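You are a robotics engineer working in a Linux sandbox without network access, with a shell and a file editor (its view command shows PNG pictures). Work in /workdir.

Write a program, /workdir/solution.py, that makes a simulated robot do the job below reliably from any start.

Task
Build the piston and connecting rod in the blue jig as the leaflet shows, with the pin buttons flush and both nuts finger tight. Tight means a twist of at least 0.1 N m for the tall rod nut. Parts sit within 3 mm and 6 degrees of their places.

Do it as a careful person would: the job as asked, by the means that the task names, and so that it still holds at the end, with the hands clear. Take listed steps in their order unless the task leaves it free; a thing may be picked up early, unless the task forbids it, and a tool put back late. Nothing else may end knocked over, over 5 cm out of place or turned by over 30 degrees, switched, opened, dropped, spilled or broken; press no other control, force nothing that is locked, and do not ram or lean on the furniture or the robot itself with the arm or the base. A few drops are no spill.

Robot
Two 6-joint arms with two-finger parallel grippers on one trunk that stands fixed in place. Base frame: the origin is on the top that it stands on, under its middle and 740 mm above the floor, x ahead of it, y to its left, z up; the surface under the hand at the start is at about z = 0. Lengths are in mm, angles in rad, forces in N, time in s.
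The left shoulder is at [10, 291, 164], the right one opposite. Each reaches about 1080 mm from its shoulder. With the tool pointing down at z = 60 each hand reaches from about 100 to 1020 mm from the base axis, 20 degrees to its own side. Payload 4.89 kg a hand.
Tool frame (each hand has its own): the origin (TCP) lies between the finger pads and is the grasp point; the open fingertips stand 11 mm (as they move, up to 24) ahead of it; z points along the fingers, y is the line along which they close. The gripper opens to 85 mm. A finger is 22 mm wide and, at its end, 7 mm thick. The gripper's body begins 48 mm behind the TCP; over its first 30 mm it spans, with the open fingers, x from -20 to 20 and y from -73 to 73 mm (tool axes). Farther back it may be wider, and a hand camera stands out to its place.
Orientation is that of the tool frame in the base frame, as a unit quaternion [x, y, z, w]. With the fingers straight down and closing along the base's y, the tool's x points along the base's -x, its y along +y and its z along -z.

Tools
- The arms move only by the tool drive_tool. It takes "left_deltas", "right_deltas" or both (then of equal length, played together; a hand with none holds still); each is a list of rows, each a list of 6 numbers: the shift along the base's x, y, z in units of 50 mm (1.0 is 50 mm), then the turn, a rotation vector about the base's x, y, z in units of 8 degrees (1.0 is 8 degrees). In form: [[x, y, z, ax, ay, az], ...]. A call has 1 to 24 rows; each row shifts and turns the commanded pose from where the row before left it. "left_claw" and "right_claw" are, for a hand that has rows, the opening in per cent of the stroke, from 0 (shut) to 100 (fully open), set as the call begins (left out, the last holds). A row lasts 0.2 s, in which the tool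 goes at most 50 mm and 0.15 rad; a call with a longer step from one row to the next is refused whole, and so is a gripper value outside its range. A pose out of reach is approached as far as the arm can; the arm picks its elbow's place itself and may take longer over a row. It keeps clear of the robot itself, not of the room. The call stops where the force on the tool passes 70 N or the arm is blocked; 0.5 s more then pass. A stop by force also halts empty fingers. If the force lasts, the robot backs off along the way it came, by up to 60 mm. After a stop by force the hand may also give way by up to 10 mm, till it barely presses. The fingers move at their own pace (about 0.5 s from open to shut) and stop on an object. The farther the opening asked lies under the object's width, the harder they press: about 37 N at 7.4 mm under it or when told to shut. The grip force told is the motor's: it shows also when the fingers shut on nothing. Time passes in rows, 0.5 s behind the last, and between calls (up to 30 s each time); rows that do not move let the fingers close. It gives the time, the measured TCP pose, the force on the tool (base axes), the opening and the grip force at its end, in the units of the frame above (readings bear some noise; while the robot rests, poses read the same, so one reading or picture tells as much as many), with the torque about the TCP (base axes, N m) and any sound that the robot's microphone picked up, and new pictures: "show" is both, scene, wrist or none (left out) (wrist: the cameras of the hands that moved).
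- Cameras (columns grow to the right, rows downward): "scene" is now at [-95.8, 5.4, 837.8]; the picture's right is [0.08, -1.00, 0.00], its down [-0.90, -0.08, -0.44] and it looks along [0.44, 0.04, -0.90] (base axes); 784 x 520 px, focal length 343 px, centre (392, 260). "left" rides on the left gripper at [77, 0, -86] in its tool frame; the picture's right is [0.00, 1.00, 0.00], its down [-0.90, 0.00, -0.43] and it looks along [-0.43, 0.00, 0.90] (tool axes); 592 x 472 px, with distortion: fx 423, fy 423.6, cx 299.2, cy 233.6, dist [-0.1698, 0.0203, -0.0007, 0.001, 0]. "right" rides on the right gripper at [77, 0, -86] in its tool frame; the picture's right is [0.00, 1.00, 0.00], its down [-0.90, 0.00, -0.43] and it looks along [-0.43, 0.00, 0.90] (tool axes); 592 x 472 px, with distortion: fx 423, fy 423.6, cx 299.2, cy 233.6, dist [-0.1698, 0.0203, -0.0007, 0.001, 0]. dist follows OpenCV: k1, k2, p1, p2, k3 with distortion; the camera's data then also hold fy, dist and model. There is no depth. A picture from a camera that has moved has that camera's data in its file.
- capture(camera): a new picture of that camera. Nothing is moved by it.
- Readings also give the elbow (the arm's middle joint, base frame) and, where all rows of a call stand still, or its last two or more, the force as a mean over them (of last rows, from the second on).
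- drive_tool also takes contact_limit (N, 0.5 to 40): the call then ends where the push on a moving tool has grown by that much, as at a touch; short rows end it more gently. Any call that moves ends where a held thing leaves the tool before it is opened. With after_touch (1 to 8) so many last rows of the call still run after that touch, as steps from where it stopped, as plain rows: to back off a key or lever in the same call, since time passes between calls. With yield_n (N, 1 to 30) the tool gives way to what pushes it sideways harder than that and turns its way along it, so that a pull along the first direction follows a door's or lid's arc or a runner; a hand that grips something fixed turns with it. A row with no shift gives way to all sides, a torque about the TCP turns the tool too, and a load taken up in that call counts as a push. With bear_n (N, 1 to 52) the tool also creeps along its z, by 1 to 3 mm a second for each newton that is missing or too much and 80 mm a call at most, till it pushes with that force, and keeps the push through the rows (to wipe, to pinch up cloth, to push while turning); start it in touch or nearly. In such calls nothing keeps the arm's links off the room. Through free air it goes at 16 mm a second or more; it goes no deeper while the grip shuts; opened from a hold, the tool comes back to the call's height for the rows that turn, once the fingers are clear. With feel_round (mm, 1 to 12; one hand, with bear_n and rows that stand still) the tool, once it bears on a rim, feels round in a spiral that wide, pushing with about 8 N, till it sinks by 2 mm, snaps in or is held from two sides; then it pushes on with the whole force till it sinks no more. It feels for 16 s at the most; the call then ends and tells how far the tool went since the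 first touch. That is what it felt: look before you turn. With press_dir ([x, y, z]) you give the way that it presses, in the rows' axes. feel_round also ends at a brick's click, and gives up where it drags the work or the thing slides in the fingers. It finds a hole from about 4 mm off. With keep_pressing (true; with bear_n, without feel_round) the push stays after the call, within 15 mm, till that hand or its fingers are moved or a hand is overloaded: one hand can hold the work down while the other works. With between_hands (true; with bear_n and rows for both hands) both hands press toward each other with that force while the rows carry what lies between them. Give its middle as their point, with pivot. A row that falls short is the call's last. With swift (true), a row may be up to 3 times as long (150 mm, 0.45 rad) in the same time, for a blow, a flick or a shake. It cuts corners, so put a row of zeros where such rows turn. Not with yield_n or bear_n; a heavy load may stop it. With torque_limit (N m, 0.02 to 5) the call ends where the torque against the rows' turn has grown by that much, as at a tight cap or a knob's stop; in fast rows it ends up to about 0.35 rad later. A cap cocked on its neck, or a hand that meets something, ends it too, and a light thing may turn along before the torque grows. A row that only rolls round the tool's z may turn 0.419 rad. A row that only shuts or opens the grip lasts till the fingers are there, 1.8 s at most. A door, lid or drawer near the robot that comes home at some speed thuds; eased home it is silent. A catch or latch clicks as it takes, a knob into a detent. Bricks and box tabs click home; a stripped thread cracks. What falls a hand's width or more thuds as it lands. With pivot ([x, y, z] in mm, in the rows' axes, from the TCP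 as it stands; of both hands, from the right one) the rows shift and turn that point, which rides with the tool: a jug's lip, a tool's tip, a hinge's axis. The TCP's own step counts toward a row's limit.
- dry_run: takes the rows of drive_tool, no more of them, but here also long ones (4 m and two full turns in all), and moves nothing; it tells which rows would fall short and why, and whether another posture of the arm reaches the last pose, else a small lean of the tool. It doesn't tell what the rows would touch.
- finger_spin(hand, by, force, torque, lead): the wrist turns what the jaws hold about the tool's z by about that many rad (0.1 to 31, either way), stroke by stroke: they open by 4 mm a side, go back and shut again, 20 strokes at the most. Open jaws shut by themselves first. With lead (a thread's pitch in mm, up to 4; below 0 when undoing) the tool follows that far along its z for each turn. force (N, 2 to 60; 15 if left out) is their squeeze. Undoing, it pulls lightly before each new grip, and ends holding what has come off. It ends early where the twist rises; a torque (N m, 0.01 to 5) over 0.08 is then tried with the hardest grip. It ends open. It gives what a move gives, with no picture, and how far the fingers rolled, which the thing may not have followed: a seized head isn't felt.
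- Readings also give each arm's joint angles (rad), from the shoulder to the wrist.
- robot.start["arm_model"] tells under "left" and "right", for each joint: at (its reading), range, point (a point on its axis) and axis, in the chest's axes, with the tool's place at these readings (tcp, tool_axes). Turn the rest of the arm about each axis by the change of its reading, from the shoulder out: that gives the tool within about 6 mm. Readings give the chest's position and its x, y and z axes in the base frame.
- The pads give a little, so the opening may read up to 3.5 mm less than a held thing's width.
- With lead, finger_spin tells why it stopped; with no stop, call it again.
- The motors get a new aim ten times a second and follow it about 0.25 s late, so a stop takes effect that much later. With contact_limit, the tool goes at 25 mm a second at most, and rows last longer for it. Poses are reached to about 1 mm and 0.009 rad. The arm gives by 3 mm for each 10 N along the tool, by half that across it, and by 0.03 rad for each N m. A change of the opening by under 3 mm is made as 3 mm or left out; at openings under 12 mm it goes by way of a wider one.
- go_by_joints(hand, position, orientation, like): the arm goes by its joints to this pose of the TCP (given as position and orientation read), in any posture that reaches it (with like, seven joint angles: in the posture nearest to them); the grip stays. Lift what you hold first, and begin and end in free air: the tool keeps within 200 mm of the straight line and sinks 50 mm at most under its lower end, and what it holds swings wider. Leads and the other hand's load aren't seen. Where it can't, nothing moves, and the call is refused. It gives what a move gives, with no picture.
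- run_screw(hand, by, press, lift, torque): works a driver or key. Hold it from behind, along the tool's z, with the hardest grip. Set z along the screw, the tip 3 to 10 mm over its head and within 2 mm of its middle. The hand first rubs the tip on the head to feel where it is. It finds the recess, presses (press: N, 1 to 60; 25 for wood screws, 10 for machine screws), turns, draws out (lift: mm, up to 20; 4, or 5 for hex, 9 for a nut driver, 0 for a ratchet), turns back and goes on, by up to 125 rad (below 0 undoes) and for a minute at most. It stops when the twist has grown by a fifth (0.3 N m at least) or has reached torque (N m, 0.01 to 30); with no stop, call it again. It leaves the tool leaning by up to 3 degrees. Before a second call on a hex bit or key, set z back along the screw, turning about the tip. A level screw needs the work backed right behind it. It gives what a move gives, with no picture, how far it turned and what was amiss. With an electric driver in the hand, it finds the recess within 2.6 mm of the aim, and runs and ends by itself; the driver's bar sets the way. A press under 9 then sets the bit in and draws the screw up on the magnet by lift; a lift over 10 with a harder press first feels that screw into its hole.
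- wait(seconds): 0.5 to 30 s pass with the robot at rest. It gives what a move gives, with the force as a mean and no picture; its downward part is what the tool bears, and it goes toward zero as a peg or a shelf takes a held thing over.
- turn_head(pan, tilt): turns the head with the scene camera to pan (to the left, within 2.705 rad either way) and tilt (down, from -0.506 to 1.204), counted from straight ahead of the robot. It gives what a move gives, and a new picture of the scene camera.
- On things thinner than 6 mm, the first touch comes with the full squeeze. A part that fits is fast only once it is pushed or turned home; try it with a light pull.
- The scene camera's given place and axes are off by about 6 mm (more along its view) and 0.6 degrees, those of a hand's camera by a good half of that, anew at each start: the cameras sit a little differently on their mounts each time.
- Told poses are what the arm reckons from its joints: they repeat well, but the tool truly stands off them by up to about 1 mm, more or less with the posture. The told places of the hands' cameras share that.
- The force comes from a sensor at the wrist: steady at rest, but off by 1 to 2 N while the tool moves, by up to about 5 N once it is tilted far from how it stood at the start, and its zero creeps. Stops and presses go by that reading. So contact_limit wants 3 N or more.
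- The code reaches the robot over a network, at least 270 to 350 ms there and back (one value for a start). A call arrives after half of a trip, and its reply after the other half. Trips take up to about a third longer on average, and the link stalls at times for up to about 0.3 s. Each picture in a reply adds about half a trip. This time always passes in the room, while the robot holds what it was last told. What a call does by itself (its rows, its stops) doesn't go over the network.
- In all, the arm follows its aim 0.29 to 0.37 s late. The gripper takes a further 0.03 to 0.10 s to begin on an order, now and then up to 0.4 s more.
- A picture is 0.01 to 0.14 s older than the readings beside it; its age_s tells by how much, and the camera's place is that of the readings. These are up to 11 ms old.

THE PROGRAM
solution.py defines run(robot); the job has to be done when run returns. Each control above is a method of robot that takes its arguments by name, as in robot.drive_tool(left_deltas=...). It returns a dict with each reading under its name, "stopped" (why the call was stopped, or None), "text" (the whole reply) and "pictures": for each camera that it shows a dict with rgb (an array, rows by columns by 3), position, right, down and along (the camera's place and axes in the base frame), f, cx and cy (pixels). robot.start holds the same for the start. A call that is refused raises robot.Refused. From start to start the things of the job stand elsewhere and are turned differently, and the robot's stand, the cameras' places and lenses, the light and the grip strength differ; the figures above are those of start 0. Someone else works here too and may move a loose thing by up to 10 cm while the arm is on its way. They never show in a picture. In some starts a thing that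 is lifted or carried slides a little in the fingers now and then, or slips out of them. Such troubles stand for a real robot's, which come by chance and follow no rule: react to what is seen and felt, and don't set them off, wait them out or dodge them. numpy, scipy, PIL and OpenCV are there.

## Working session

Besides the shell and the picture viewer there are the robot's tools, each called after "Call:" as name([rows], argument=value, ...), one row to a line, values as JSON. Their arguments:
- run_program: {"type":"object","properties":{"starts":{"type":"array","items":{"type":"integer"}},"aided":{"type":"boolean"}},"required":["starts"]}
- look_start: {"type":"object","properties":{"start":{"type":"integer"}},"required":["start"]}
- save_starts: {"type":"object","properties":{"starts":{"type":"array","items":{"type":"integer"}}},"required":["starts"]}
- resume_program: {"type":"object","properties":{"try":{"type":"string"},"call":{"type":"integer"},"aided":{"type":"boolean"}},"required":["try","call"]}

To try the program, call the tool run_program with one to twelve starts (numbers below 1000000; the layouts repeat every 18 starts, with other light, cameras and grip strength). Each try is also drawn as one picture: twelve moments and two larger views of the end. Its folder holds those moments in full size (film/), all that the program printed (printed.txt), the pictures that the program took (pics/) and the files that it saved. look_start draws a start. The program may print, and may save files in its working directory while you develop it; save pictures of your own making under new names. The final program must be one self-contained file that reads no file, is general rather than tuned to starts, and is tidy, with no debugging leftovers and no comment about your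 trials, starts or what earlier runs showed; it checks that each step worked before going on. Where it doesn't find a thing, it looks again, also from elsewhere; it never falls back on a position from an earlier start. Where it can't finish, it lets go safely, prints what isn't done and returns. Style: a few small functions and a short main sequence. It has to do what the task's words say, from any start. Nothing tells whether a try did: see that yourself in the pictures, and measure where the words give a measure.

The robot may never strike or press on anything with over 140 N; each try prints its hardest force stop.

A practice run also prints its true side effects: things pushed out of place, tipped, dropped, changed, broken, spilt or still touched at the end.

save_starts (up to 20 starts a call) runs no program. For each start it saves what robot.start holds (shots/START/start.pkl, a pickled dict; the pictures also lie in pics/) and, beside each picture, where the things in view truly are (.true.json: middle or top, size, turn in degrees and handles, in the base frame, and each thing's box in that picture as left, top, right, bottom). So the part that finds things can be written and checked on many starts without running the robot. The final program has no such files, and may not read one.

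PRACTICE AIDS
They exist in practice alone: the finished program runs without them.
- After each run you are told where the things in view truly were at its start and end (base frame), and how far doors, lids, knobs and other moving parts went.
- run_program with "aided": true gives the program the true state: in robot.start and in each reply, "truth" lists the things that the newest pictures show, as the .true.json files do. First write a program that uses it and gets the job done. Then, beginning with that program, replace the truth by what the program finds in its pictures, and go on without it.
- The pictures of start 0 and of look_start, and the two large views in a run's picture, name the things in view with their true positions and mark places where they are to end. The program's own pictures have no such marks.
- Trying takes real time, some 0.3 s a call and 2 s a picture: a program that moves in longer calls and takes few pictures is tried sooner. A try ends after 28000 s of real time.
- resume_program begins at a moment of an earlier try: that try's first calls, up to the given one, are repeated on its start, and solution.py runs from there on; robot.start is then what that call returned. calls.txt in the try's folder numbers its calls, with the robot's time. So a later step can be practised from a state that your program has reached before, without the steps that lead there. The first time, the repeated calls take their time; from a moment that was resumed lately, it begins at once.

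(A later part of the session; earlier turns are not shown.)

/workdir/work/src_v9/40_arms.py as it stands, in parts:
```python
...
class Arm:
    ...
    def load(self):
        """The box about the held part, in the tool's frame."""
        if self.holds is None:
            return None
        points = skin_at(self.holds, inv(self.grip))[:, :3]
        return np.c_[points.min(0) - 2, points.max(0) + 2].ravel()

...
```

```bash
cd /workdir; cat work/dv.py; cat src/40_arms.py
```

```text
"""dv.py run n[,n..] [-s scale] [-r radius] : overlays of saved views; crops round the TCP"""
import sys,glob,pickle,re,numpy as np,cv2
sys.path.insert(0,'/workdir'); sys.path.insert(0,'/workdir/work')
import solution as S
from data import overlay,sheet
from PIL import Image
def get(run,n):
    d=pickle.load(open(f'/workdir/runs/{run}/views/{n:03d}.pkl','rb'))
    pics=sorted(p for p in glob.glob(f'/workdir/runs/{run}/pics/*.png') if not p.split('/')[-1].startswith('000'))
    v=S.View.__new__(S.View); v.__dict__.update(d['meta']); v.field=None
    v.raw=np.asarray(Image.open(pics[n-1]).convert('RGB')); v.image=cv2.GaussianBlur(v.raw.astype(np.float32),(0,0),0.7)
    other='left' if d['side']=='right' else 'right'
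    bars=[S.MAST]+S.links(d['side'],d['poses'][d['side']])[:3]+S.links(other,d['poses'][other])
    v.blind=sum((S.bar(*l) for l in bars),S.finger_shape(v.opening).at(v.tool)).triangles
    return v,d
def solid(d,without=()): return sum((S.shape_of(n).at(p) for n,p in d['things'].items() if n not in without),S.Shape())
if __name__=='__main__':
    a=sys.argv; opt=lambda k,x: float(a[a.index(k)+1]) if k in a else x
    ims=[]
    for n in map(int,a[2].split(',')):
        v,d=get(a[1],n); sol=solid(d)
        if d['holds']: sol=sol+S.shape_of(d['holds']).at(v.tool@np.linalg.inv(d['grip']))
        r=opt('-r',0)
        im=overlay(v,[] if '-n' in a else [sol],None,opt('-s',1),(S.apply(v.tool,(opt('-x',0),0,opt('-z',25))),r) if r else None)
        ims.append(im[::-1,::-1])
    sheet(ims,int(opt('-c',3)))


# ---------------------------------------------------------------- moving and looking

ROW_UNITS = np.array([50, 50, 50, 8, 8, 8])
ASIDE, FAR_ASIDE, PARKING_HEIGHT = 20, 120, 600


class Arm:
    """One arm, with what it was last told, what it holds and how its camera sits."""

    def __init__(self, robot, side):
        self.robot, self.side, self.reading = robot, side, robot.start
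        self.bias, self.mount = np.eye(4), np.eye(4)
        self.aim, self.opening = self.pose, self.width
        self.holds = self.grip = self.span = self.exit = None
        self.came_from = self.aim
        self.busy = False

    @property
    def pose(self):
        axes = Rotation.from_quat(self.reading[self.side + "_orientation"]).as_matrix()
        return self.bias @ frame(self.reading[self.side + "_position"], axes)

    @property
    def width(self):
        return self.reading[self.side + "_width"]

    @property
    def twist(self):
        return self.reading[self.side + "_ft_torque"][2]

    @property
    def parked(self):
        return posture_of(self.side, self.aim)[2] > PARKING_HEIGHT - 30

    @property
    def load(self):
        """The box about the held part, in the tool's frame."""
        if self.holds is None:
            return None
        points = skin_at(self.holds, inv(self.grip))[:, :3]
        return np.c_[points.min(0) - 2, points.max(0) + 2].ravel()

    def rows(self, poses):
        steps = [step_between(a, b) / ROW_UNITS for a, b in zip([self.aim] + poses, poses)]
        return {self.side + "_deltas": np.array(steps).tolist()}

    def drive(self, poses, opening=None, **limits):
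        """Plays one row for each pose. Gives the reason if the robot stopped."""
        self.opening = self.opening if opening is None else min(opening, WIDE_OPEN)
        claw = {self.side + "_claw": 100 * self.opening / WIDE_OPEN} if opening is not None else {}
        self.reading = self.robot.drive_tool(**self.rows(poses), **claw, **limits)
        miss = step_between(poses[-1], self.pose)
        lost = self.reading["stopped"] or norm(miss[:3]) > 3 or norm(miss[3:]) > 2
        self.aim = self.pose if lost else stepped(poses[-1], miss * (0 if limits else 0.5))
        watch(self, poses, limits)  # dev
        return self.reading["stopped"]

    def glide(self, poses, pace=45, **limits):
        """Moves through the poses on straight lines. Gives the reason if the robot stopped."""
        poses = [p for a, b in zip([self.aim] + poses, poses) for p in line(a, b, pace)]
        while poses:
            poses = line(self.aim, poses[0], 49) + poses[1:]
            if self.drive(poses[:24], **limits):
                return self.reading["stopped"]
            poses = poses[24:]
        return None

    def move(self, poses, pace=45, **limits):
        """Glides to the last pose, or raises a setback."""
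        stopped = self.glide(poses, pace, **limits)
        if stopped or apart(self.pose, poses[-1])[0] > 5:
            raise Setback(f"the {self.side} arm did not get there ({(stopped or 'it fell short')[:100]})")

    def settle(self, pose):
        for _ in range(3):
            if any(np.greater(apart(self.pose, pose), (0.6, 0.5))):
                self.move([pose], 10)

    def set_jaws(self, opening):
        self.drive([self.aim], opening)

    def back_off(self):
        """Leaves a tight place by the way that was noted on entering it."""
        if self.exit is not None:
            self.glide([frame(self.exit[:3, 3], self.aim[:3, :3])], 5, contact_limit=25)
        self.exit, self.busy = None, False

    def fault(self, poses):
        """Why the arm could not go through the poses, if so."""
        try:
            reply = self.robot.dry_run(**self.rows(poses))
        except self.robot.Refused as refusal:
            return str(refusal)
        return None if "every row is in reach" in reply else reply["text"]


class Cell:
    """The two arms and what is known of the things about them."""

    def __init__(self, robot):
        self.robot = robot
        self.arms = [Arm(robot, side) for side in SIDES]
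        self.things, self.last_seen = {}, {}
        self.kept, self.built, self.foiled = list(KEPT), [], []
        self.chance = np.random.default_rng(0)

    def parts_in(self, holder):
        return [name for name in self.kept if KEPT[name][0] == holder]

    def place(self, name, pose):
        self.things[name] = self.last_seen[name] = pose
        for part in self.parts_in(name):
            self.place(part, pose @ KEPT[part][1])

    def forget(self, name):
        self.kept, self.built = ([part for part in parts if part != name] for parts in (self.kept, self.built))
        for thing in [name] + self.parts_in(name):
            self.things.pop(thing, None)

    def shape(self, name):
        """A thing's shape, with the parts that it keeps."""
        return sum((shape_of(part).at(KEPT[part][1]) for part in self.parts_in(name)), shape_of(name))

    def solid(self, names=None, without=()):
        """The known things, or some of them, as one shape."""
        names = self.things if names is None else names
        return sum((shape_of(name).at(self.things[name]) for name in names if name not in without), Shape())

    def other(self, arm):
        return self.arms[arm is self.arms[0]]

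    def holder(self, name):
        return next((arm for arm in self.arms if arm.holds == name), None)

    def free_arms(self):
        return [arm for arm in self.arms if not arm.busy and arm.holds is None]

    def parking(self, arm, swing):
        """Where a hand will be once it has been asked to swing aside."""
        now = posture_of(arm.side, arm.aim)[0]
        swing = min(swing, swing_limits(arm.side, arm.aim, self.things)[1] - 3)
        if arm.busy or arm.parked and now > swing - 3:
            return arm.aim
        return pose_of(arm.side, (max(swing, now), 330, PARKING_HEIGHT, 0, 0, 0))

    def room(self, arm, swing=FAR_ASIDE, without=()):
        """The room that an arm has once the other has swung aside; with no swing, the other stays."""
        other = self.other(arm)
        things = {name: pose for name, pose in self.things.items() if name not in without}
        return Room(arm.side, things, swing_limits(arm.side, arm.aim, things),
                    links(other.side, other.aim if swing is None else self.parking(other, swing)))

    def look(self, arm):
        reply = self.robot.capture(camera=arm.side)
        view = View(reply["pictures"][arm.side])
        view.opening, view.tool = arm.width, arm.bias @ view.told @ inv(CAMERA)
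        view.pose = arm.bias @ view.told @ arm.mount
        bars = [MAST] + links(arm.side, arm.pose)[:3] + links(self.other(arm).side, self.other(arm).pose)
        keep(view, arm, self, reply)  # dev
        fingers = finger_shape(arm.width).at(view.tool)
        view.blind = sum((bar(*link) for link in bars), SHAPES["stand"] + fingers).triangles
        return view


def cheapest(options, surcharge):
    """Yields options (cost, ...) by their cost plus a surcharge, of which it works out as few as it can."""
    waiting = []
    for index, (cost, *option) in enumerate(sorted(options, key=lambda option: option[0])):
        while waiting and waiting[0][0] <= cost:
            yield heapq.heappop(waiting)[2]
        cost += surcharge(*option) if cost < np.inf else 0
        if cost < np.inf:
            heapq.heappush(waiting, (cost, index, (cost, *option)))
    yield from (option for _, _, option in sorted(waiting))


def follow(arm, route, opening=None):
    """Goes up first, so that the corner is not cut and the jaws open in free air."""
    arm.came_from = route[0]
    if apart(arm.aim, route[0])[0] > 3:
        arm.move(route[:1])
    if opening is not None and opening != arm.opening:
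        arm.set_jaws(opening)
    dropped(arm, route)  # dev
    arm.move(route[1:])


def park(cell, arm, swing=ASIDE):
    goal = cell.parking(arm, swing)
    if goal is not arm.aim:
        room = cell.room(arm, None)
        route = room.route(arm.aim, goal, arm.width, arm.load)
        if route is None:
            arm.glide([shift(z=20) @ arm.aim], contact_limit=15)
            follow(arm, room.route(arm.aim, arm.came_from, arm.width, arm.load) or [arm.aim] * 2)
            raise Setback(f"the {arm.side} arm has no way out")
        follow(arm, route)


def travel(cell, arm, goal, opening=None, then=()):
    """Takes the hand to the goal, provided that it can go on to the poses in `then`. Tells whether it did."""
    width = arm.width if opening is None else opening
    for swing in (ASIDE, FAR_ASIDE):
        room = cell.room(arm, swing)
        route = room.route(arm.aim, goal, width, arm.load)
        if route is None or any(room.clearance(pose, width) == -99 for pose in then):
            continue
        park(cell, cell.other(arm), swing)
        trial = route[:1] + route[-2:0:-(len(route) // 5 + 1)][::-1] + [goal]
        for pose in then:
            leg = across_to(arm.side, trial[-1], pose)
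            trial += leg[::-max(len(leg) // 4 + 1, 6)][::-1]
        fault = arm.fault(trial[:24])
        if fault is None:
            follow(arm, route, opening)
            return True
        note("fault", arm.side, fault[:150])  # dev
        if "other arm" not in fault:
            break
    return False


def look_at(cell, target, distance, yaw=None, slant=0, arms=None):
    """A picture of the target, taken as nearly as can be with the hand at this yaw and the sight at this slant."""
    def camera_stops(arm):
        room, roll = cell.room(arm), posture_of(arm.side, arm.aim)[5]
        for turned, slanted, farther in product(range(0, 360, 30), {slant, 0, 20, 35}, (0, 100)):
            sight = frame(target) @ turn("z", turned) @ turn("y", -slanted) @ shift(z=distance + farther)
            pose = sight @ turn("y", 15) @ DOWN @ frame(-CAMERA[:3, 3])
            change = abs(posture_of(arm.side, pose)[5] - roll) / 8 if yaw is None else abs(wrap(turned - yaw))
            yield change + abs(slanted - slant) + farther / 2 + effort(arm, target), arm, room, pose, sight[:3, 3]

    def blocked(arm, room, pose, eye):
        sight = np.c_[np.linspace(0.9 * target + 0.1 * eye, eye, 12), np.zeros(12)]
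        free = (room.clearance(pose, WIDE_OPEN) > 22
                and ball_gap(sight, np.r_[room.bounds, balls_along(links(arm.side, pose)[:3])]) > 10)
        return 100 * hidden(eye, target[None] + (0, 0, 8), cover)[0] if free else np.inf

    cover = (cell.solid() + SHAPES["stand"]).triangles
    stops = (stop for arm in arms or cell.free_arms() for stop in camera_stops(arm))
    for _, arm, _, pose, _ in islice(cheapest(stops, blocked), 12):
        if travel(cell, arm, pose, WIDE_OPEN):
            return [cell.look(arm)]
    return []


def effort(arm, place):
    """The cost of using this arm at this place: for coming out of its parking, and for reaching across."""
    return 30 * arm.parked + 0.2 * max(-place[1] * SIDES[arm.side], 0)
```

```bash
cd /workdir; python3 work/dv.py 035_start90 21,24,25 -n -c 3 >/dev/null 2>&1; python3 - <<'E'
import pickle
for r,n in (('035_start90',21),('035_start100',21),('035_start107',21)):
    d=pickle.load(open(f'/workdir/runs/{r}/views/{n:03d}.pkl','rb'))
    print([t for t in d['truth'] if t['name']=='connecting rod'])
E
grep -n "BUTTON LOST" -A60 runs/035_start102/log.txt | grep -v " pic [0-9]* [a-z]*$" | cut -c1-190 | head -70
```

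```text
[{'name': 'connecting rod', 'centre': [373.0, 99.0, 30.0], 'size': [20.0, 74.0, 134.0], 'yaw': -80.0, 'tilt': 71, 'foot_top_z': [-27.0, 87.0]}]
[{'name': 'connecting rod', 'centre': [353.0, 48.0, 30.0], 'size': [20.0, 74.0, 134.0], 'yaw': -98.0, 'tilt': 71, 'foot_top_z': [-27.0, 87.0]}]
[{'name': 'connecting rod', 'centre': [359.0, 140.0, 80.0], 'size': [20.0, 74.0, 134.0], 'yaw': -97.0, 'tilt': 0, 'foot_top_z': [14.0, 147.0]}]
176: 644.0 BUTTON LOST 1
177- 648.9 pic 58 right sbutton(223 -58 63 t90) sbutton(191 -111 16 t74)
178- 648.9 locate second button [189.9 -112.0 10.0 | 69.4 69.2 69.2] 0.52
179- 657.7 pic 59 right sbutton(223 -58 63 t90) sbutton(191 -111 16 t74)
180- 664.7 pic 60 right sbutton(223 -58 63 t90) sbutton(191 -111 16 t74)
181- 664.7 closely second button [185.3 -113.0 18.1 | -13.0 11.3 -74.3] 0.63
182- 664.7 brass 1.23
183- 664.7 brass 2.07
184- 664.7 evidence 0.62 True
185- 722.0 slide out second button left [162.5 -119.5 25.4 | -119.3 119.3 15.7] 85 0 (-14.0 0.00 0.00) 412.55
187- 722.0 confirm second button [-1.7 -0.1 -0.1 | 0.0 0.0 -0.1] 0.41
188- 735.1 SETBACK the second button could not be brought to its seat
189- 740.2 pic 62 left sbutton(183 -111 16 t74)
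190- 740.2 locate second button [170.8 -20.7 11.0 | 90.0 -0.0 -0.0] 0.49
191- 747.2 pic 63 left sbutton(183 -111 16 t74)
192- 754.3 pic 64 left sbutton(183 -111 16 t74)
193- 754.3 closely second button [168.1 -17.0 11.0 | 69.3 -69.2 -69.2] 0.25
194- 754.3 tumbled [160.6 -10.3 19.6 | -148.2 -68.0 65.6] 0.36
195- 754.3 brass 0.93
196- 754.3 brass 0.99
197- 754.3 evidence 0.06 False
198- 754.3 locate second button [176.9 -114.5 18.2 | -13.1 11.0 -72.1] 0.66
199- 768.9 pic 65 left sbutton(183 -111 16 t74)
200- 775.9 pic 66 left sbutton(183 -111 16 t74)
201- 775.9 closely second button [177.0 -113.7 19.0 | -13.1 11.1 -72.7] 0.67
202- 775.9 brass 1.16
203- 775.9 brass 2.07
204- 775.9 evidence 0.66 True
205- 814.3 slide out second button left [212.3 -121.6 27.8 | -102.0 132.9 13.4] 85 0 (13.5 -3.6 0.00) 385.56
207- 814.3 confirm second button [-0.2 -0.5 -0.1 | -0.0 -0.5 1.7] 0.41
208- 830.7 SETBACK the second button could not be brought to its seat
209- 835.8 pic 68 left sbutton(192 -116 16 t74)
210- 835.8 locate second button [186.6 -117.2 19.1 | -12.3 12.4 -82.9] 0.64
211- 843.4 pic 69 left sbutton(192 -116 16 t74)
212- 851.1 pic 70 left sbutton(192 -116 16 t74)
213- 851.1 closely second button [185.8 -117.6 19.4 | -12.4 12.2 -81.4] 0.66
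214- 851.1 brass 1.19
215- 851.1 brass 1.25
216- 851.1 evidence 0.67 False
217- 851.1 locate second button [158.4 -121.5 17.4 | -9.0 8.5 -89.1] 0.33
218- 863.0 pic 71 left sbutton(192 -116 16 t74)
219- 870.2 pic 72 left sbutton(192 -116 16 t74)
220- 870.2 closely second button [166.8 -122.4 10.9 | 89.7 7.9 7.9] 0.28
221- 870.2 tumbled [157.3 -120.9 11.7 | -69.8 -66.6 -66.9] 0.46
222- 870.2 brass 0.89
223- 870.2 brass 0.89
224- 870.2 evidence 0.02 False
225- 870.2 locate second button [170.0 -20.4 11.0 | 69.1 -69.6 -69.6] 0.37
226- 884.4 pic 73 left sbutton(192 -116 16 t74)
227- 891.5 pic 74 left sbutton(192 -116 16 t74)
228- 891.5 closely second button [165.3 -7.6 18.1 | -2.1 23.6 -168.1] 0.27
229- 891.5 tumbled [157.2 -20.1 12.1 | -73.8 -69.0 -64.4] 0.49
230- 891.5 brass 0.90
231- 891.5 brass 0.90
232- 891.5 evidence 0.17 False
233- 898.8 pic 75 left sbutton(192 -116 16 t74)
234- 901.8 pic 76 left sbutton(192 -116 16 t74)
235- 915.5 pic 77 right sbutton(192 -116 16 t74)
236- 918.7 pic 78 right sbutton(192 -116 16 t74)
```

View /workdir/work/m.png

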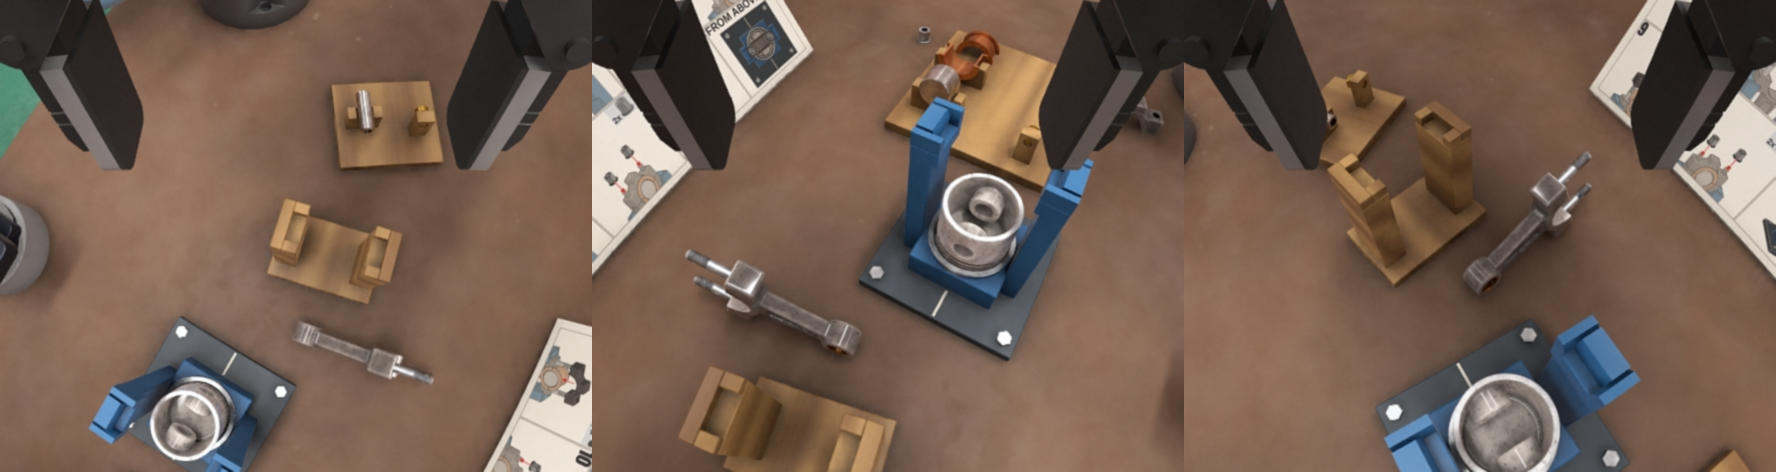

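```bash
cd /workdir; for s in 102 99 127; do echo "=== $s"; grep -B22 "BUTTON LOST" runs/035_start$s/log.txt | cut -c1-200 | grep -v "sighted\|confirm"; done
```

```text
=== 102
 565.5 pic 51 right fbutton(223 -19 64 t90)
 579.5 pic 52 right TRUE-belief (-2.0 -0.30 -0.76) tilt 90 yaw 3.00
 579.5 in hand second button (-0.02 0.53 0.56 1.2 0.01 -0.00) -> (-0.02 0.01 1.3) 0.62
 587.5 feed second button (0.00 0.00 0.00) -0.18 (-0.50 -1.9 0.80) BORE pis -0.9 pin -6.9 but -50.9 but 23.1
 587.5 pic 53 left TRUE-belief (-1.4 1.1 -0.45) tilt 90 yaw -180.00
 587.5 in hand first button (-0.04 -0.03 0.05 -0.80 -0.00 -0.09) -> (-0.06 -0.00 0.30) 0.60
 595.8 feed first button (0.00 0.00 0.00) 0.90 (-0.60 1.4 -0.90) BORE pis 0.1 pin -5.9 but -24.9 but 23.1
 603.3 pic 54 left piston 0 t0 on pin -6 t161 button -26 t97 button 50 t89 sbutton(218 -120 63 t89)
 603.3 brass 2.07
 613.9 press -1 5.50 [14.7 -16.4 11.9 | -110.4 110.4 29.6] -1.45 (0.00 4.0 0.90) False BORE pis 1.1 pin 7.1 but -10.9 but 50.1
 613.9 pic 55 right TRUE-belief (-2.3 -0.23 -2.0) tilt 89 yaw -6.00
 613.9 in hand second button (0.01 -0.19 0.02 -0.03 -0.00 -0.03) -> (0.01 -0.00 -0.12) 0.56
 622.0 feed second button (0.00 0.00 0.00) 2.65 (-0.20 0.20 0.50) BORE pis 0.1 pin 7.1 but -11.9 but 26.1
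 625.1 feed second button (0.01 -0.00 1.5) 0.55 (-0.10 -5.4 -0.60) BORE pis -0.9 pin 5.1 but -13.9 but 24.1
 632.9 pic 56 right piston 0 t0 on pin 7 t157 button -12 t90 button 41 t74
 632.9 brass 0.92
 644.0 pic 57 right
 644.0 brass 0.92
 644.0 BUTTON LOST 1
=== 99
 486.0 pic 43 right TRUE-belief (-0.94 -0.14 -0.85) tilt 92 yaw 107.00
 486.0 draw out 18.48 [0.3 0.4 0.2 | 0.0 -0.0 -0.1] (1.1 0.00 1.0)
 491.7 pic 44 right TRUE-belief (-0.09 -0.94 -0.75) tilt 88 yaw -5.00
 491.7 in hand second button (0.07 -0.25 -0.33 -0.55 -0.00 -0.18) -> (0.11 -0.00 -0.66) 0.69
 500.4 feed second button (0.00 0.00 0.00) -0.15 (2.2 -3.8 -0.30) BORE pis -2.1 pin -6.1 but -51.1 but 23.9
 500.4 pic 45 left TRUE-belief (-0.29 1.9 -0.81) tilt 89 yaw -179.00
 500.4 in hand first button (-0.01 -0.40 0.06 -0.21 -0.01 -0.04) -> (-0.03 -0.00 0.38) 0.62
 506.5 feed first button (0.00 0.00 0.00) 0.52 (0.90 1.9 -1.1) BORE pis -1.1 pin -6.1 but -25.1 but 22.9
 514.5 pic 46 left piston -1 t0 on pin -7 t0 button -27 t98 button 50 t89 sbutton(217 -71 64 t89)
 514.5 brass 2.26
 528.7 press -1 5.50 [-14.7 -16.4 11.9 | -110.4 110.4 29.6] 9.63 (1.4 -0.20 -1.6) True BORE pis -1.1 pin -2.1 but -20.1 but 49.9
 531.6 press -1 5.50 [-14.7 -16.4 11.9 | -110.4 110.4 29.6] -0.57 (1.0 1.7 -1.4) True BORE pis -0.1 pin 6.9 but -12.1 but 49.9
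 531.6 pic 47 right TRUE-belief (-0.50 -0.71 -0.08) tilt 89 yaw -4.00
 531.6 in hand second button (0.02 -0.20 0.19 -0.10 -0.00 0.01) -> (0.01 0.00 0.02) 0.66
 539.1 feed second button (0.00 0.00 0.00) 0.41 (1.2 -3.6 -0.60) BORE pis -1.1 pin 5.9 but -13.1 but 23.9
 547.3 pic 48 right piston -0 t0 on pin 6 t1 button -12 t90 button 41 t180
 547.3 brass 0.94
 558.9 pic 49 right
 558.9 brass 0.95
 558.9 BUTTON LOST 1
--
1089.3 centred BORE pis -1.1 pin -1.1 but -20.1
1093.3 pic 83 left piston -1 t0 on pin -1 t14 button -20 t90
1093.3 brass 2.69
1095.6 pic 84 right piston -1 t0 on pin -1 t14 button -20 t90 button 18 t90
1095.6 brass 2.73
1109.5 pic 85 right
1109.5 nut height [0.1 0.1 4.8 | -0.0 0.0 33.6] 0.81
1121.9 stroke 4.80 0.01 12.90  BORE pis -1.1 pin -1.1 but -20.1
1130.2 stroke 3.97 0.01 12.90  BORE pis -1.1 pin -0.1 but -20.1
1138.8 stroke 3.13 0.05 12.90  BORE pis -1.1 pin -1.1 but -20.1
1145.3 stroke 2.30 0.01 12.90 stopped in row 8 (right hand): the torque grew by  BORE pis -1.1 pin -1.1 but -20.1
1164.4 twists (0.01 0.00 0.01 0.01 0.00 0.01 0.00 0.01 -0.01 -0.01 0.00 0.02 0.02 0.02 0.01 0.03) 12.90 29.70
1186.4 press -1 0 [-0.0 -21.2 14.8 | -110.4 110.4 29.6] -0.73 (1.1 0.80 -1.9) True BORE pis -0.1 pin 2.9 but -16.1
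1197.8 press 1 0 [-0.0 -21.2 14.8 | -110.4 110.4 29.6] -0.76 (0.30 -3.4 0.00) False BORE pis -1.1 pin 1.9 but -17.1
1201.6 centred BORE pis -2.1 pin 1.9 but -17.1
1205.9 pic 86 left piston -2 t0 on pin 2 t12 button -17 t89
1205.9 brass 2.68
1208.0 pic 87 right piston -2 t0 on pin 2 t12 button -17 t89
1208.0 brass 1.02
1220.7 pic 88 right
1220.7 brass 0.96
1220.7 BUTTON LOST 1
=== 127
1006.0 pic 60 left TRUE-belief (0.34 -0.97 0.07) tilt 1 yaw -60.00
1006.0 in hand first nut (-0.44 0.25 0.38 0.77 1.2 0.01) -> (-0.02 0.01 1.4) 0.74
1011.1 feed first nut (0.00 0.00 0.00) 1.19 (-0.20 -0.70 0.90) BORE pis -1.2 pin -3.2 but -23.2
1015.3 pic 61 left fnut(206 -30 186 t0)
1015.3 inspect first nut [0.8 -0.1 0.5 | -0.1 -0.7 0.1] 0.86 0.81
1028.3 pic 62 left
1028.3 nut height [-0.0 0.0 7.7 | -0.0 -0.0 28.9] 0.86
1038.2 stroke 7.66 0.01 12.90  BORE pis -1.2 pin -3.2 but -23.2
1046.9 stroke 6.83 0.02 12.90  BORE pis -1.2 pin -4.2 but -24.2
1054.9 stroke 5.99 0.02 12.90  BORE pis -1.2 pin -5.2 but -28.2
1063.1 stroke 5.16 0.04 12.90  BORE pis -1.2 pin -5.2
1088.1 press -1 0 [-0.0 -19.0 17.6 | -115.2 115.2 22.4] -2.43 (-0.60 -2.5 -0.30) True BORE pis -0.2 pin -4.2
1103.5 press 1 0 [-0.0 -21.2 14.8 | -110.4 110.4 29.6] -1.92 (-0.20 1.6 -0.30) True BORE pis -2.2 pin -5.2
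1107.3 centred BORE pis -2.2 pin -5.2
1111.3 pic 63 right piston -2 t0 on pin -5 t41 button -100 t180
1111.3 brass 0.89
1118.3 fault left left hand would fall short: row 6, 7 (row 6: the arm would meet the other arm; short by 18.0 mm and 0.227 rad; no clear posture reaches the last pose 
1135.1 pic 64 left
1135.1 brass 0.92
1135.1 BUTTON LOST -1
```

```bash
cd /workdir; for s in 92 93 95 98 99 105 107 127 133; do echo "=== $s"; grep "twists\|nut height\|=====.*nut\|=====.*cent" runs/035_start$s/log.txt | cut -c1-150 | sed 's/cpu.*//; s/nut height \[[-0-9.]* [-0-9.]* \([-0-9.]*\) .*\]/h \1/' | tr '\n' ';' | sed 's/  */ /g'; echo; done
```

```text
=== 92
 648.5 ===== first nut ; 695.0 h 7.1 0.81; 795.6 h 4.8 0.83; 829.9 twists (0.00 0.03 0.01 0.01 0.02 0.01 0.01 0.02 0.02 0.01 0.03 0.01 0.02 0.01 0.02 0.01) 12.80 34.70; 890.3 h 2.5 0.81; 992.7 h 1.0 0.85;1022.5 twists (-0.03 0.34) 13.60 34.80;1027.0 h 0.7 0.77;1067.5 ===== second nut ;1174.8 h 7.0 0.84;1216.5 twists (-0.01 0.00 0.00 0.01 0.01 0.01 -0.01 0.01 0.00 0.00 0.00 0.00 -0.01 0.00 0.01 0.00) 12.80 34.80;1278.5 h 5.2 0.85;1375.1 h 1.9 0.80;1475.3 h 0.5 0.82;1492.4 twists (-0.06 0.12 0.11 0.17) 12.80 34.70;1496.9 h 1.4 0.79;1496.9 ===== centring the gauge ;
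=== 93
 677.4 ===== first nut ; 721.3 h 7.9 0.81; 818.3 h 5.0 0.77; 856.1 twists (0.08 0.04 0.02 0.02 0.04 0.03 0.02 0.03 0.04 0.04 0.05 0.04 0.03 0.01 0.03 0.02) 12.70 35.70; 915.7 h 3.3 0.84; 948.8 twists (-0.05 0.12 0.11 0.14 0.19) 13.30 35.80; 953.0 h -0.1 0.64; 993.0 ===== second nut ;1070.2 h 8.2 0.81;1104.1 twists (0.00 0.03 0.02 0.01 0.00 0.01 0.02 0.01 0.03 0.00 0.02 0.00 0.01 0.02 0.00 0.01) 12.70 36.00;1159.4 h 6.6 0.86;1254.8 h 4.3 0.82;1299.0 twists (0.11 0.09 0.04 0.01 -0.04 -0.07 -0.08 0.20) 12.70 35.00;1303.2 h 0.4 0.57;1303.2 ===== centring the gauge ;
=== 95
1260.5 ===== first nut ;1304.3 h 7.3 0.84;1346.3 twists (0.00 0.02 0.01 0.01 0.02 0.04 0.02 0.04 0.03 0.03 0.03 0.02 0.03 0.03 0.02 0.02) 13.00 37.30;1405.2 h 6.8 0.84;1500.8 h 2.4 0.80;1543.1 twists (-0.07 0.10 0.12 0.13 0.19) 13.30 37.60;1547.2 h 0.6 0.74;1587.6 ===== second nut ;1648.1 h 7.1 0.81;1693.5 twists (0.00 0.02 0.03 0.02 0.03 0.02 0.01 0.02 0.03 0.01 0.01 0.02 0.01 0.02 0.03 0.01) 14.80 38.10;1753.3 h 4.6 0.79;1855.2 h 2.1 0.81;1891.8 twists (-0.02 0.04 0.02 0.02 0.03 0.02 0.02 0.02 0.02 0.02 0.03 0.02 0.03 0.03 0.02 0.03) 13.00 38.00;1948.4 h 1.0 0.75;1984.4 twists (-0.02 0.01 0.02 0.02 0.04 0.01 0.01 0.01 0.03 0.02 0.03 0.02 0.02 0.02 0.02 0.02) 13.00 37.80;2039.5 h 0.8 0.77;2063.4 twists (-0.13 0.14 0.13 0.22) 13.30 37.50;2067.4 h 0.3 0.80;2067.4 ===== centring the gauge ;
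=== 98
 639.8 ===== first nut ; 675.2 h 8.1 0.85; 708.9 twists (0.01 0.00 -0.01 0.02 0.01 0.00 0.01 0.02 0.01 0.02 0.03 0.01 0.01 0.02 0.02 0.02) 12.90 23.70; 765.6 h 6.1 0.78; 799.0 twists (-0.03 0.00 0.01 0.01 0.00 0.00 0.00 0.01 0.00 0.00 0.00 0.00 0.00 0.00 0.00 0.00) 14.90 23.60; 852.4 h 4.8 0.83; 895.0 twists (-0.01 0.02 0.01 0.01 0.01 0.01 0.01 0.02 0.01 0.01 0.01 0.01 0.01 0.01 0.01 0.02) 12.90 24.40; 948.4 h 1.8 0.73;1046.1 h -0.1 0.70;1068.5 twists (-0.06 0.05 0.02 0.00 -0.03 -0.05 0.04 0.06 0.11 0.11 0.16) 13.20 24.00;1072.2 h 1.8 0.72;1107.7 ===== second nut ;1151.5 h 8.1 0.80;1187.1 twists (0.06 0.04 0.06 0.03 0.06 0.04 0.05 0.06 0.03 0.03 0.02 0.02 0.04 0.04 0.04 0.04) 12.90 23.30;1245.3 h 5.4 0.75;1337.0 h 2.0 0.70;1370.0 twists (-0.02 0.01 0.01 0.01 0.03 0.03 0.04 0.02 0.02 0.01 0.02 0.01 0.00 0.02 0.01 0.04) 14.90 23.20;1422.8 h 0.6 0.63;1457.0 twists (0.00 0.02 0.02 0.02 0.01 0.03 0.02 0.02 0.01 0.03 0.03 0.02 0.01 0.03 0.03 0.02) 12.90 23.10;1511.8 h 0.1 0.63;1566.8 twists (-0.01 0.00 0.00 -0.01 -0.01 -0.01 -0.02 -0.01 -0.02 -0.02 -0.02 -0.02 -0.01 -0.02 -0.02 -0.01) 0.00 19.10;1620.3 h 0.1 0.65;1632.2 twists (-0.03 0.22) 13.50 23.40;1636.4 h -0.3 0.80;1636.4 ===== centring the gauge ;
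=== 99
 966.0 ===== first nut ;1013.1 h 8.0 0.79;1109.5 h 4.8 0.81;1164.4 twists (0.01 0.00 0.01 0.01 0.00 0.01 0.00 0.01 -0.01 -0.01 0.00 0.02 0.02 0.02 0.01 0.03) 12.90 29.70;1531.5 h 1.3 0.81;1566.6 twists (-0.03 0.00 -0.01 0.00 -0.02 -0.02 0.02 -0.02 0.01 -0.01 0.03 0.00 0.01 0.03 -0.01 -0.01) 12.90 29.80;1624.4 h 1.1 0.76;1638.2 twists (-0.09 0.09 0.14 0.18) 12.90 29.70;1642.5 h 0.6 0.74;1682.0 ===== second nut ;1744.7 h 8.5 0.82;1842.7 h 3.4 0.84;1879.0 twists (0.09 0.02 0.02 0.01 0.02 0.01 0.01 0.04 0.02 0.02 0.02 0.02 0.02 0.01 0.02 0.02) 12.90 29.40;1937.2 h 3.6 0.83;1982.0 twists (0.08 0.02 0.04 0.04 0.05 0.03 0.04 0.04 0.05 0.04 0.05 0.02 0.06 0.04 0.06 0.04) 12.90 29.40;2040.2 h 1.2 0.82;2082.7 twists (-0.01 0.03 0.03 0.01 0.01 0.02 0.04 0.04 0.03 0.04 0.09 0.11 0.11 0.15) 12.90 29.90;2086.8 h -0.2 0.85;2086.8 ===== centring the gauge ;
=== 105
 903.4 ===== first nut ; 960.4 h 8.5 0.80;1007.7 twists (0.01 0.02 0.00 0.02 0.02 0.01 0.02 0.03 0.01 0.01 0.00 0.01 0.03 0.01 0.00 0.01) 12.80 39.80;1066.0 h 6.7 0.80;1161.5 h 3.4 0.77;1193.7 twists (-0.05 0.31) 13.10 40.10;1198.4 h 0.0 0.70;1238.0 ===== second nut ;1552.7 h 8.2 0.85;1589.7 twists (-0.01 0.03 0.02 0.01 0.02 0.01 0.02 0.02 0.04 0.02 0.02 0.02 0.02 0.01 0.03 0.03) 12.80 39.80;1643.4 h 6.6 0.83;1743.9 h 3.7 0.78;1844.3 h 1.0 0.75;1857.5 twists (-0.04 0.10 0.13 0.16) 12.80 39.60;1861.6 h 0.2 0.83;1861.6 ===== centring the gauge ;
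=== 107
 715.4 ===== first nut ; 760.1 h 7.7 0.85; 807.0 twists (-0.02 0.03 0.00 0.02 0.00 0.02 0.02 0.01 0.00 0.00 0.00 0.00 -0.02 0.00 0.01 0.01) 12.70 33.00; 863.7 h 3.8 0.85; 897.8 twists (-0.01 0.00 -0.01 0.01 0.01 0.01 0.01 0.01 0.00 0.01 0.01 -0.01 0.01 0.00 0.01 0.00) 14.90 33.30; 954.4 h 3.3 0.77; 992.1 twists (-0.03 0.01 0.01 0.00 0.02 0.01 0.01 0.02 0.02 0.02 0.01 0.01 0.01 0.02 0.01 0.01) 12.70 32.80;1048.4 h 1.6 0.80;1082.9 twists (0.01 0.01 0.02 0.02 0.02 0.03 0.02 0.03 0.03 0.03 0.02 0.03 0.03 0.04 0.03 0.02) 14.90 32.70;1138.2 h 0.8 0.82;1175.1 twists (-0.02 -0.01 0.01 0.01 0.01 0.01 0.01 0.00 0.00 -0.01 0.01 0.00 0.01 0.01 0.02 0.01) 14.90 32.80;1231.2 h 0.2 0.71;1245.3 twists (-0.08 0.10 0.13 0.17) 12.70 33.40;1249.3 h 0.2 0.81;1287.0 ===== second nut ;1328.9 h 7.9 0.82;1425.2 h 3.6 0.79;1523.0 h 1.4 0.81;1551.7 twists (-0.06 0.09 0.11 0.15) 12.70 32.90;1555.7 h -0.3 0.80;1555.7 ===== centring the gauge ;
=== 127
 979.1 ===== first nut ;1028.3 h 7.7 0.86;1361.5 h 4.9 0.88;1399.7 twists (0.06 0.01 0.01 0.01 0.01 0.01 0.01 0.01 0.01 0.01 0.01 0.00 0.01 0.00 0.01 0.02) 12.90 38.90;1453.0 h 2.6 0.78;1495.7 twists (0.02 0.02 0.02 0.02 0.03 0.03 0.03 0.03 0.03 0.03 0.04 0.03 0.02 0.02 0.03 0.04) 14.80 38.90;1549.7 h 0.6 0.83;1584.9 twists (-0.01 0.02 0.02 0.02 0.02 0.02 0.02 0.02 0.01 0.01 0.03 0.02 0.01 0.02 0.02 0.02) 14.80 38.70;1636.0 h 1.0 0.84;1649.4 twists (-0.08 0.11 0.15) 12.90 38.60;1653.6 h -0.1 0.81;1687.8 ===== second nut ;1990.0 h 7.8 0.91;2032.3 twists (0.05 0.01 0.01 0.01 0.01 0.01 0.02 0.02 0.01 0.02 0.02 0.02 0.00 0.01 0.02 0.01) 12.90 39.00;2084.9 h 5.4 0.90;2118.6 twists (-0.01 0.02 0.01 0.01 0.00 0.00 0.00 0.01 0.01 0.01 0.00 0.00 -0.01 0.00 0.00 0.00) 12.90 39.00;2174.1 h 4.8 0.85;2264.8 h 0.7 0.83;2297.9 twists (-0.01 0.01 0.01 0.01 0.01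 0.02 0.00 0.02 0.00 0.02 0.01 0.00 0.01 0.00 0.00 0.01) 12.90 38.80;2350.7 h 1.4 0.82;2363.4 twists (-0.09 0.11 0.15) 12.90 38.80;2367.9 h 1.0 0.77;2367.9 ===== centring the gauge ;
=== 133
 718.1 ===== first nut ;1248.9 h 7.6 0.73;1282.5 twists (-0.01 0.01 0.02 0.01 0.02 0.02 0.01 0.02 0.02 0.01 0.01 0.02 0.02 0.02 0.02 0.02) 12.70 27.20;1334.9 h 6.6 0.86;1429.3 h 3.6 0.81;1529.9 h 0.9 0.83;1545.1 twists (-0.11 0.11 0.13 0.18) 13.30 28.10;1549.5 h 0.2 0.83;1588.6 ===== second nut ;1643.8 h 7.1 0.86;1687.5 twists (0.01 0.02 0.03 0.03 0.03 0.02 0.03 0.03 0.03 0.03 0.02 0.03 0.03 0.03 0.02 0.02) 12.70 27.80;1744.8 h 5.9 0.75;1779.6 twists (0.07 0.03 0.03 0.04 0.04 0.04 0.03 0.02 0.04 0.04 0.04 0.02 0.03 0.03 0.04 0.03) 14.80 27.80;1841.5 h 4.9 0.83;1878.2 twists (0.00 0.00 0.01 0.02 0.02 0.00 0.02 0.00 0.01 0.00 0.00 0.00 0.01 0.01 0.00 0.01) 14.80 27.70;1940.7 h 1.8 0.80;1979.3 twists (-0.04 0.01 0.01 0.00 0.00 0.00 0.00 0.00 0.00 0.01 0.01 0.00 0.01 0.00 0.01 0.00) 14.80 27.90;2034.6 h 2.6 0.73;2054.8 twists (0.09 0.22) 13.50 27.40;2059.0 h 0.2 0.76;2059.0 ===== centring the gauge ;
```

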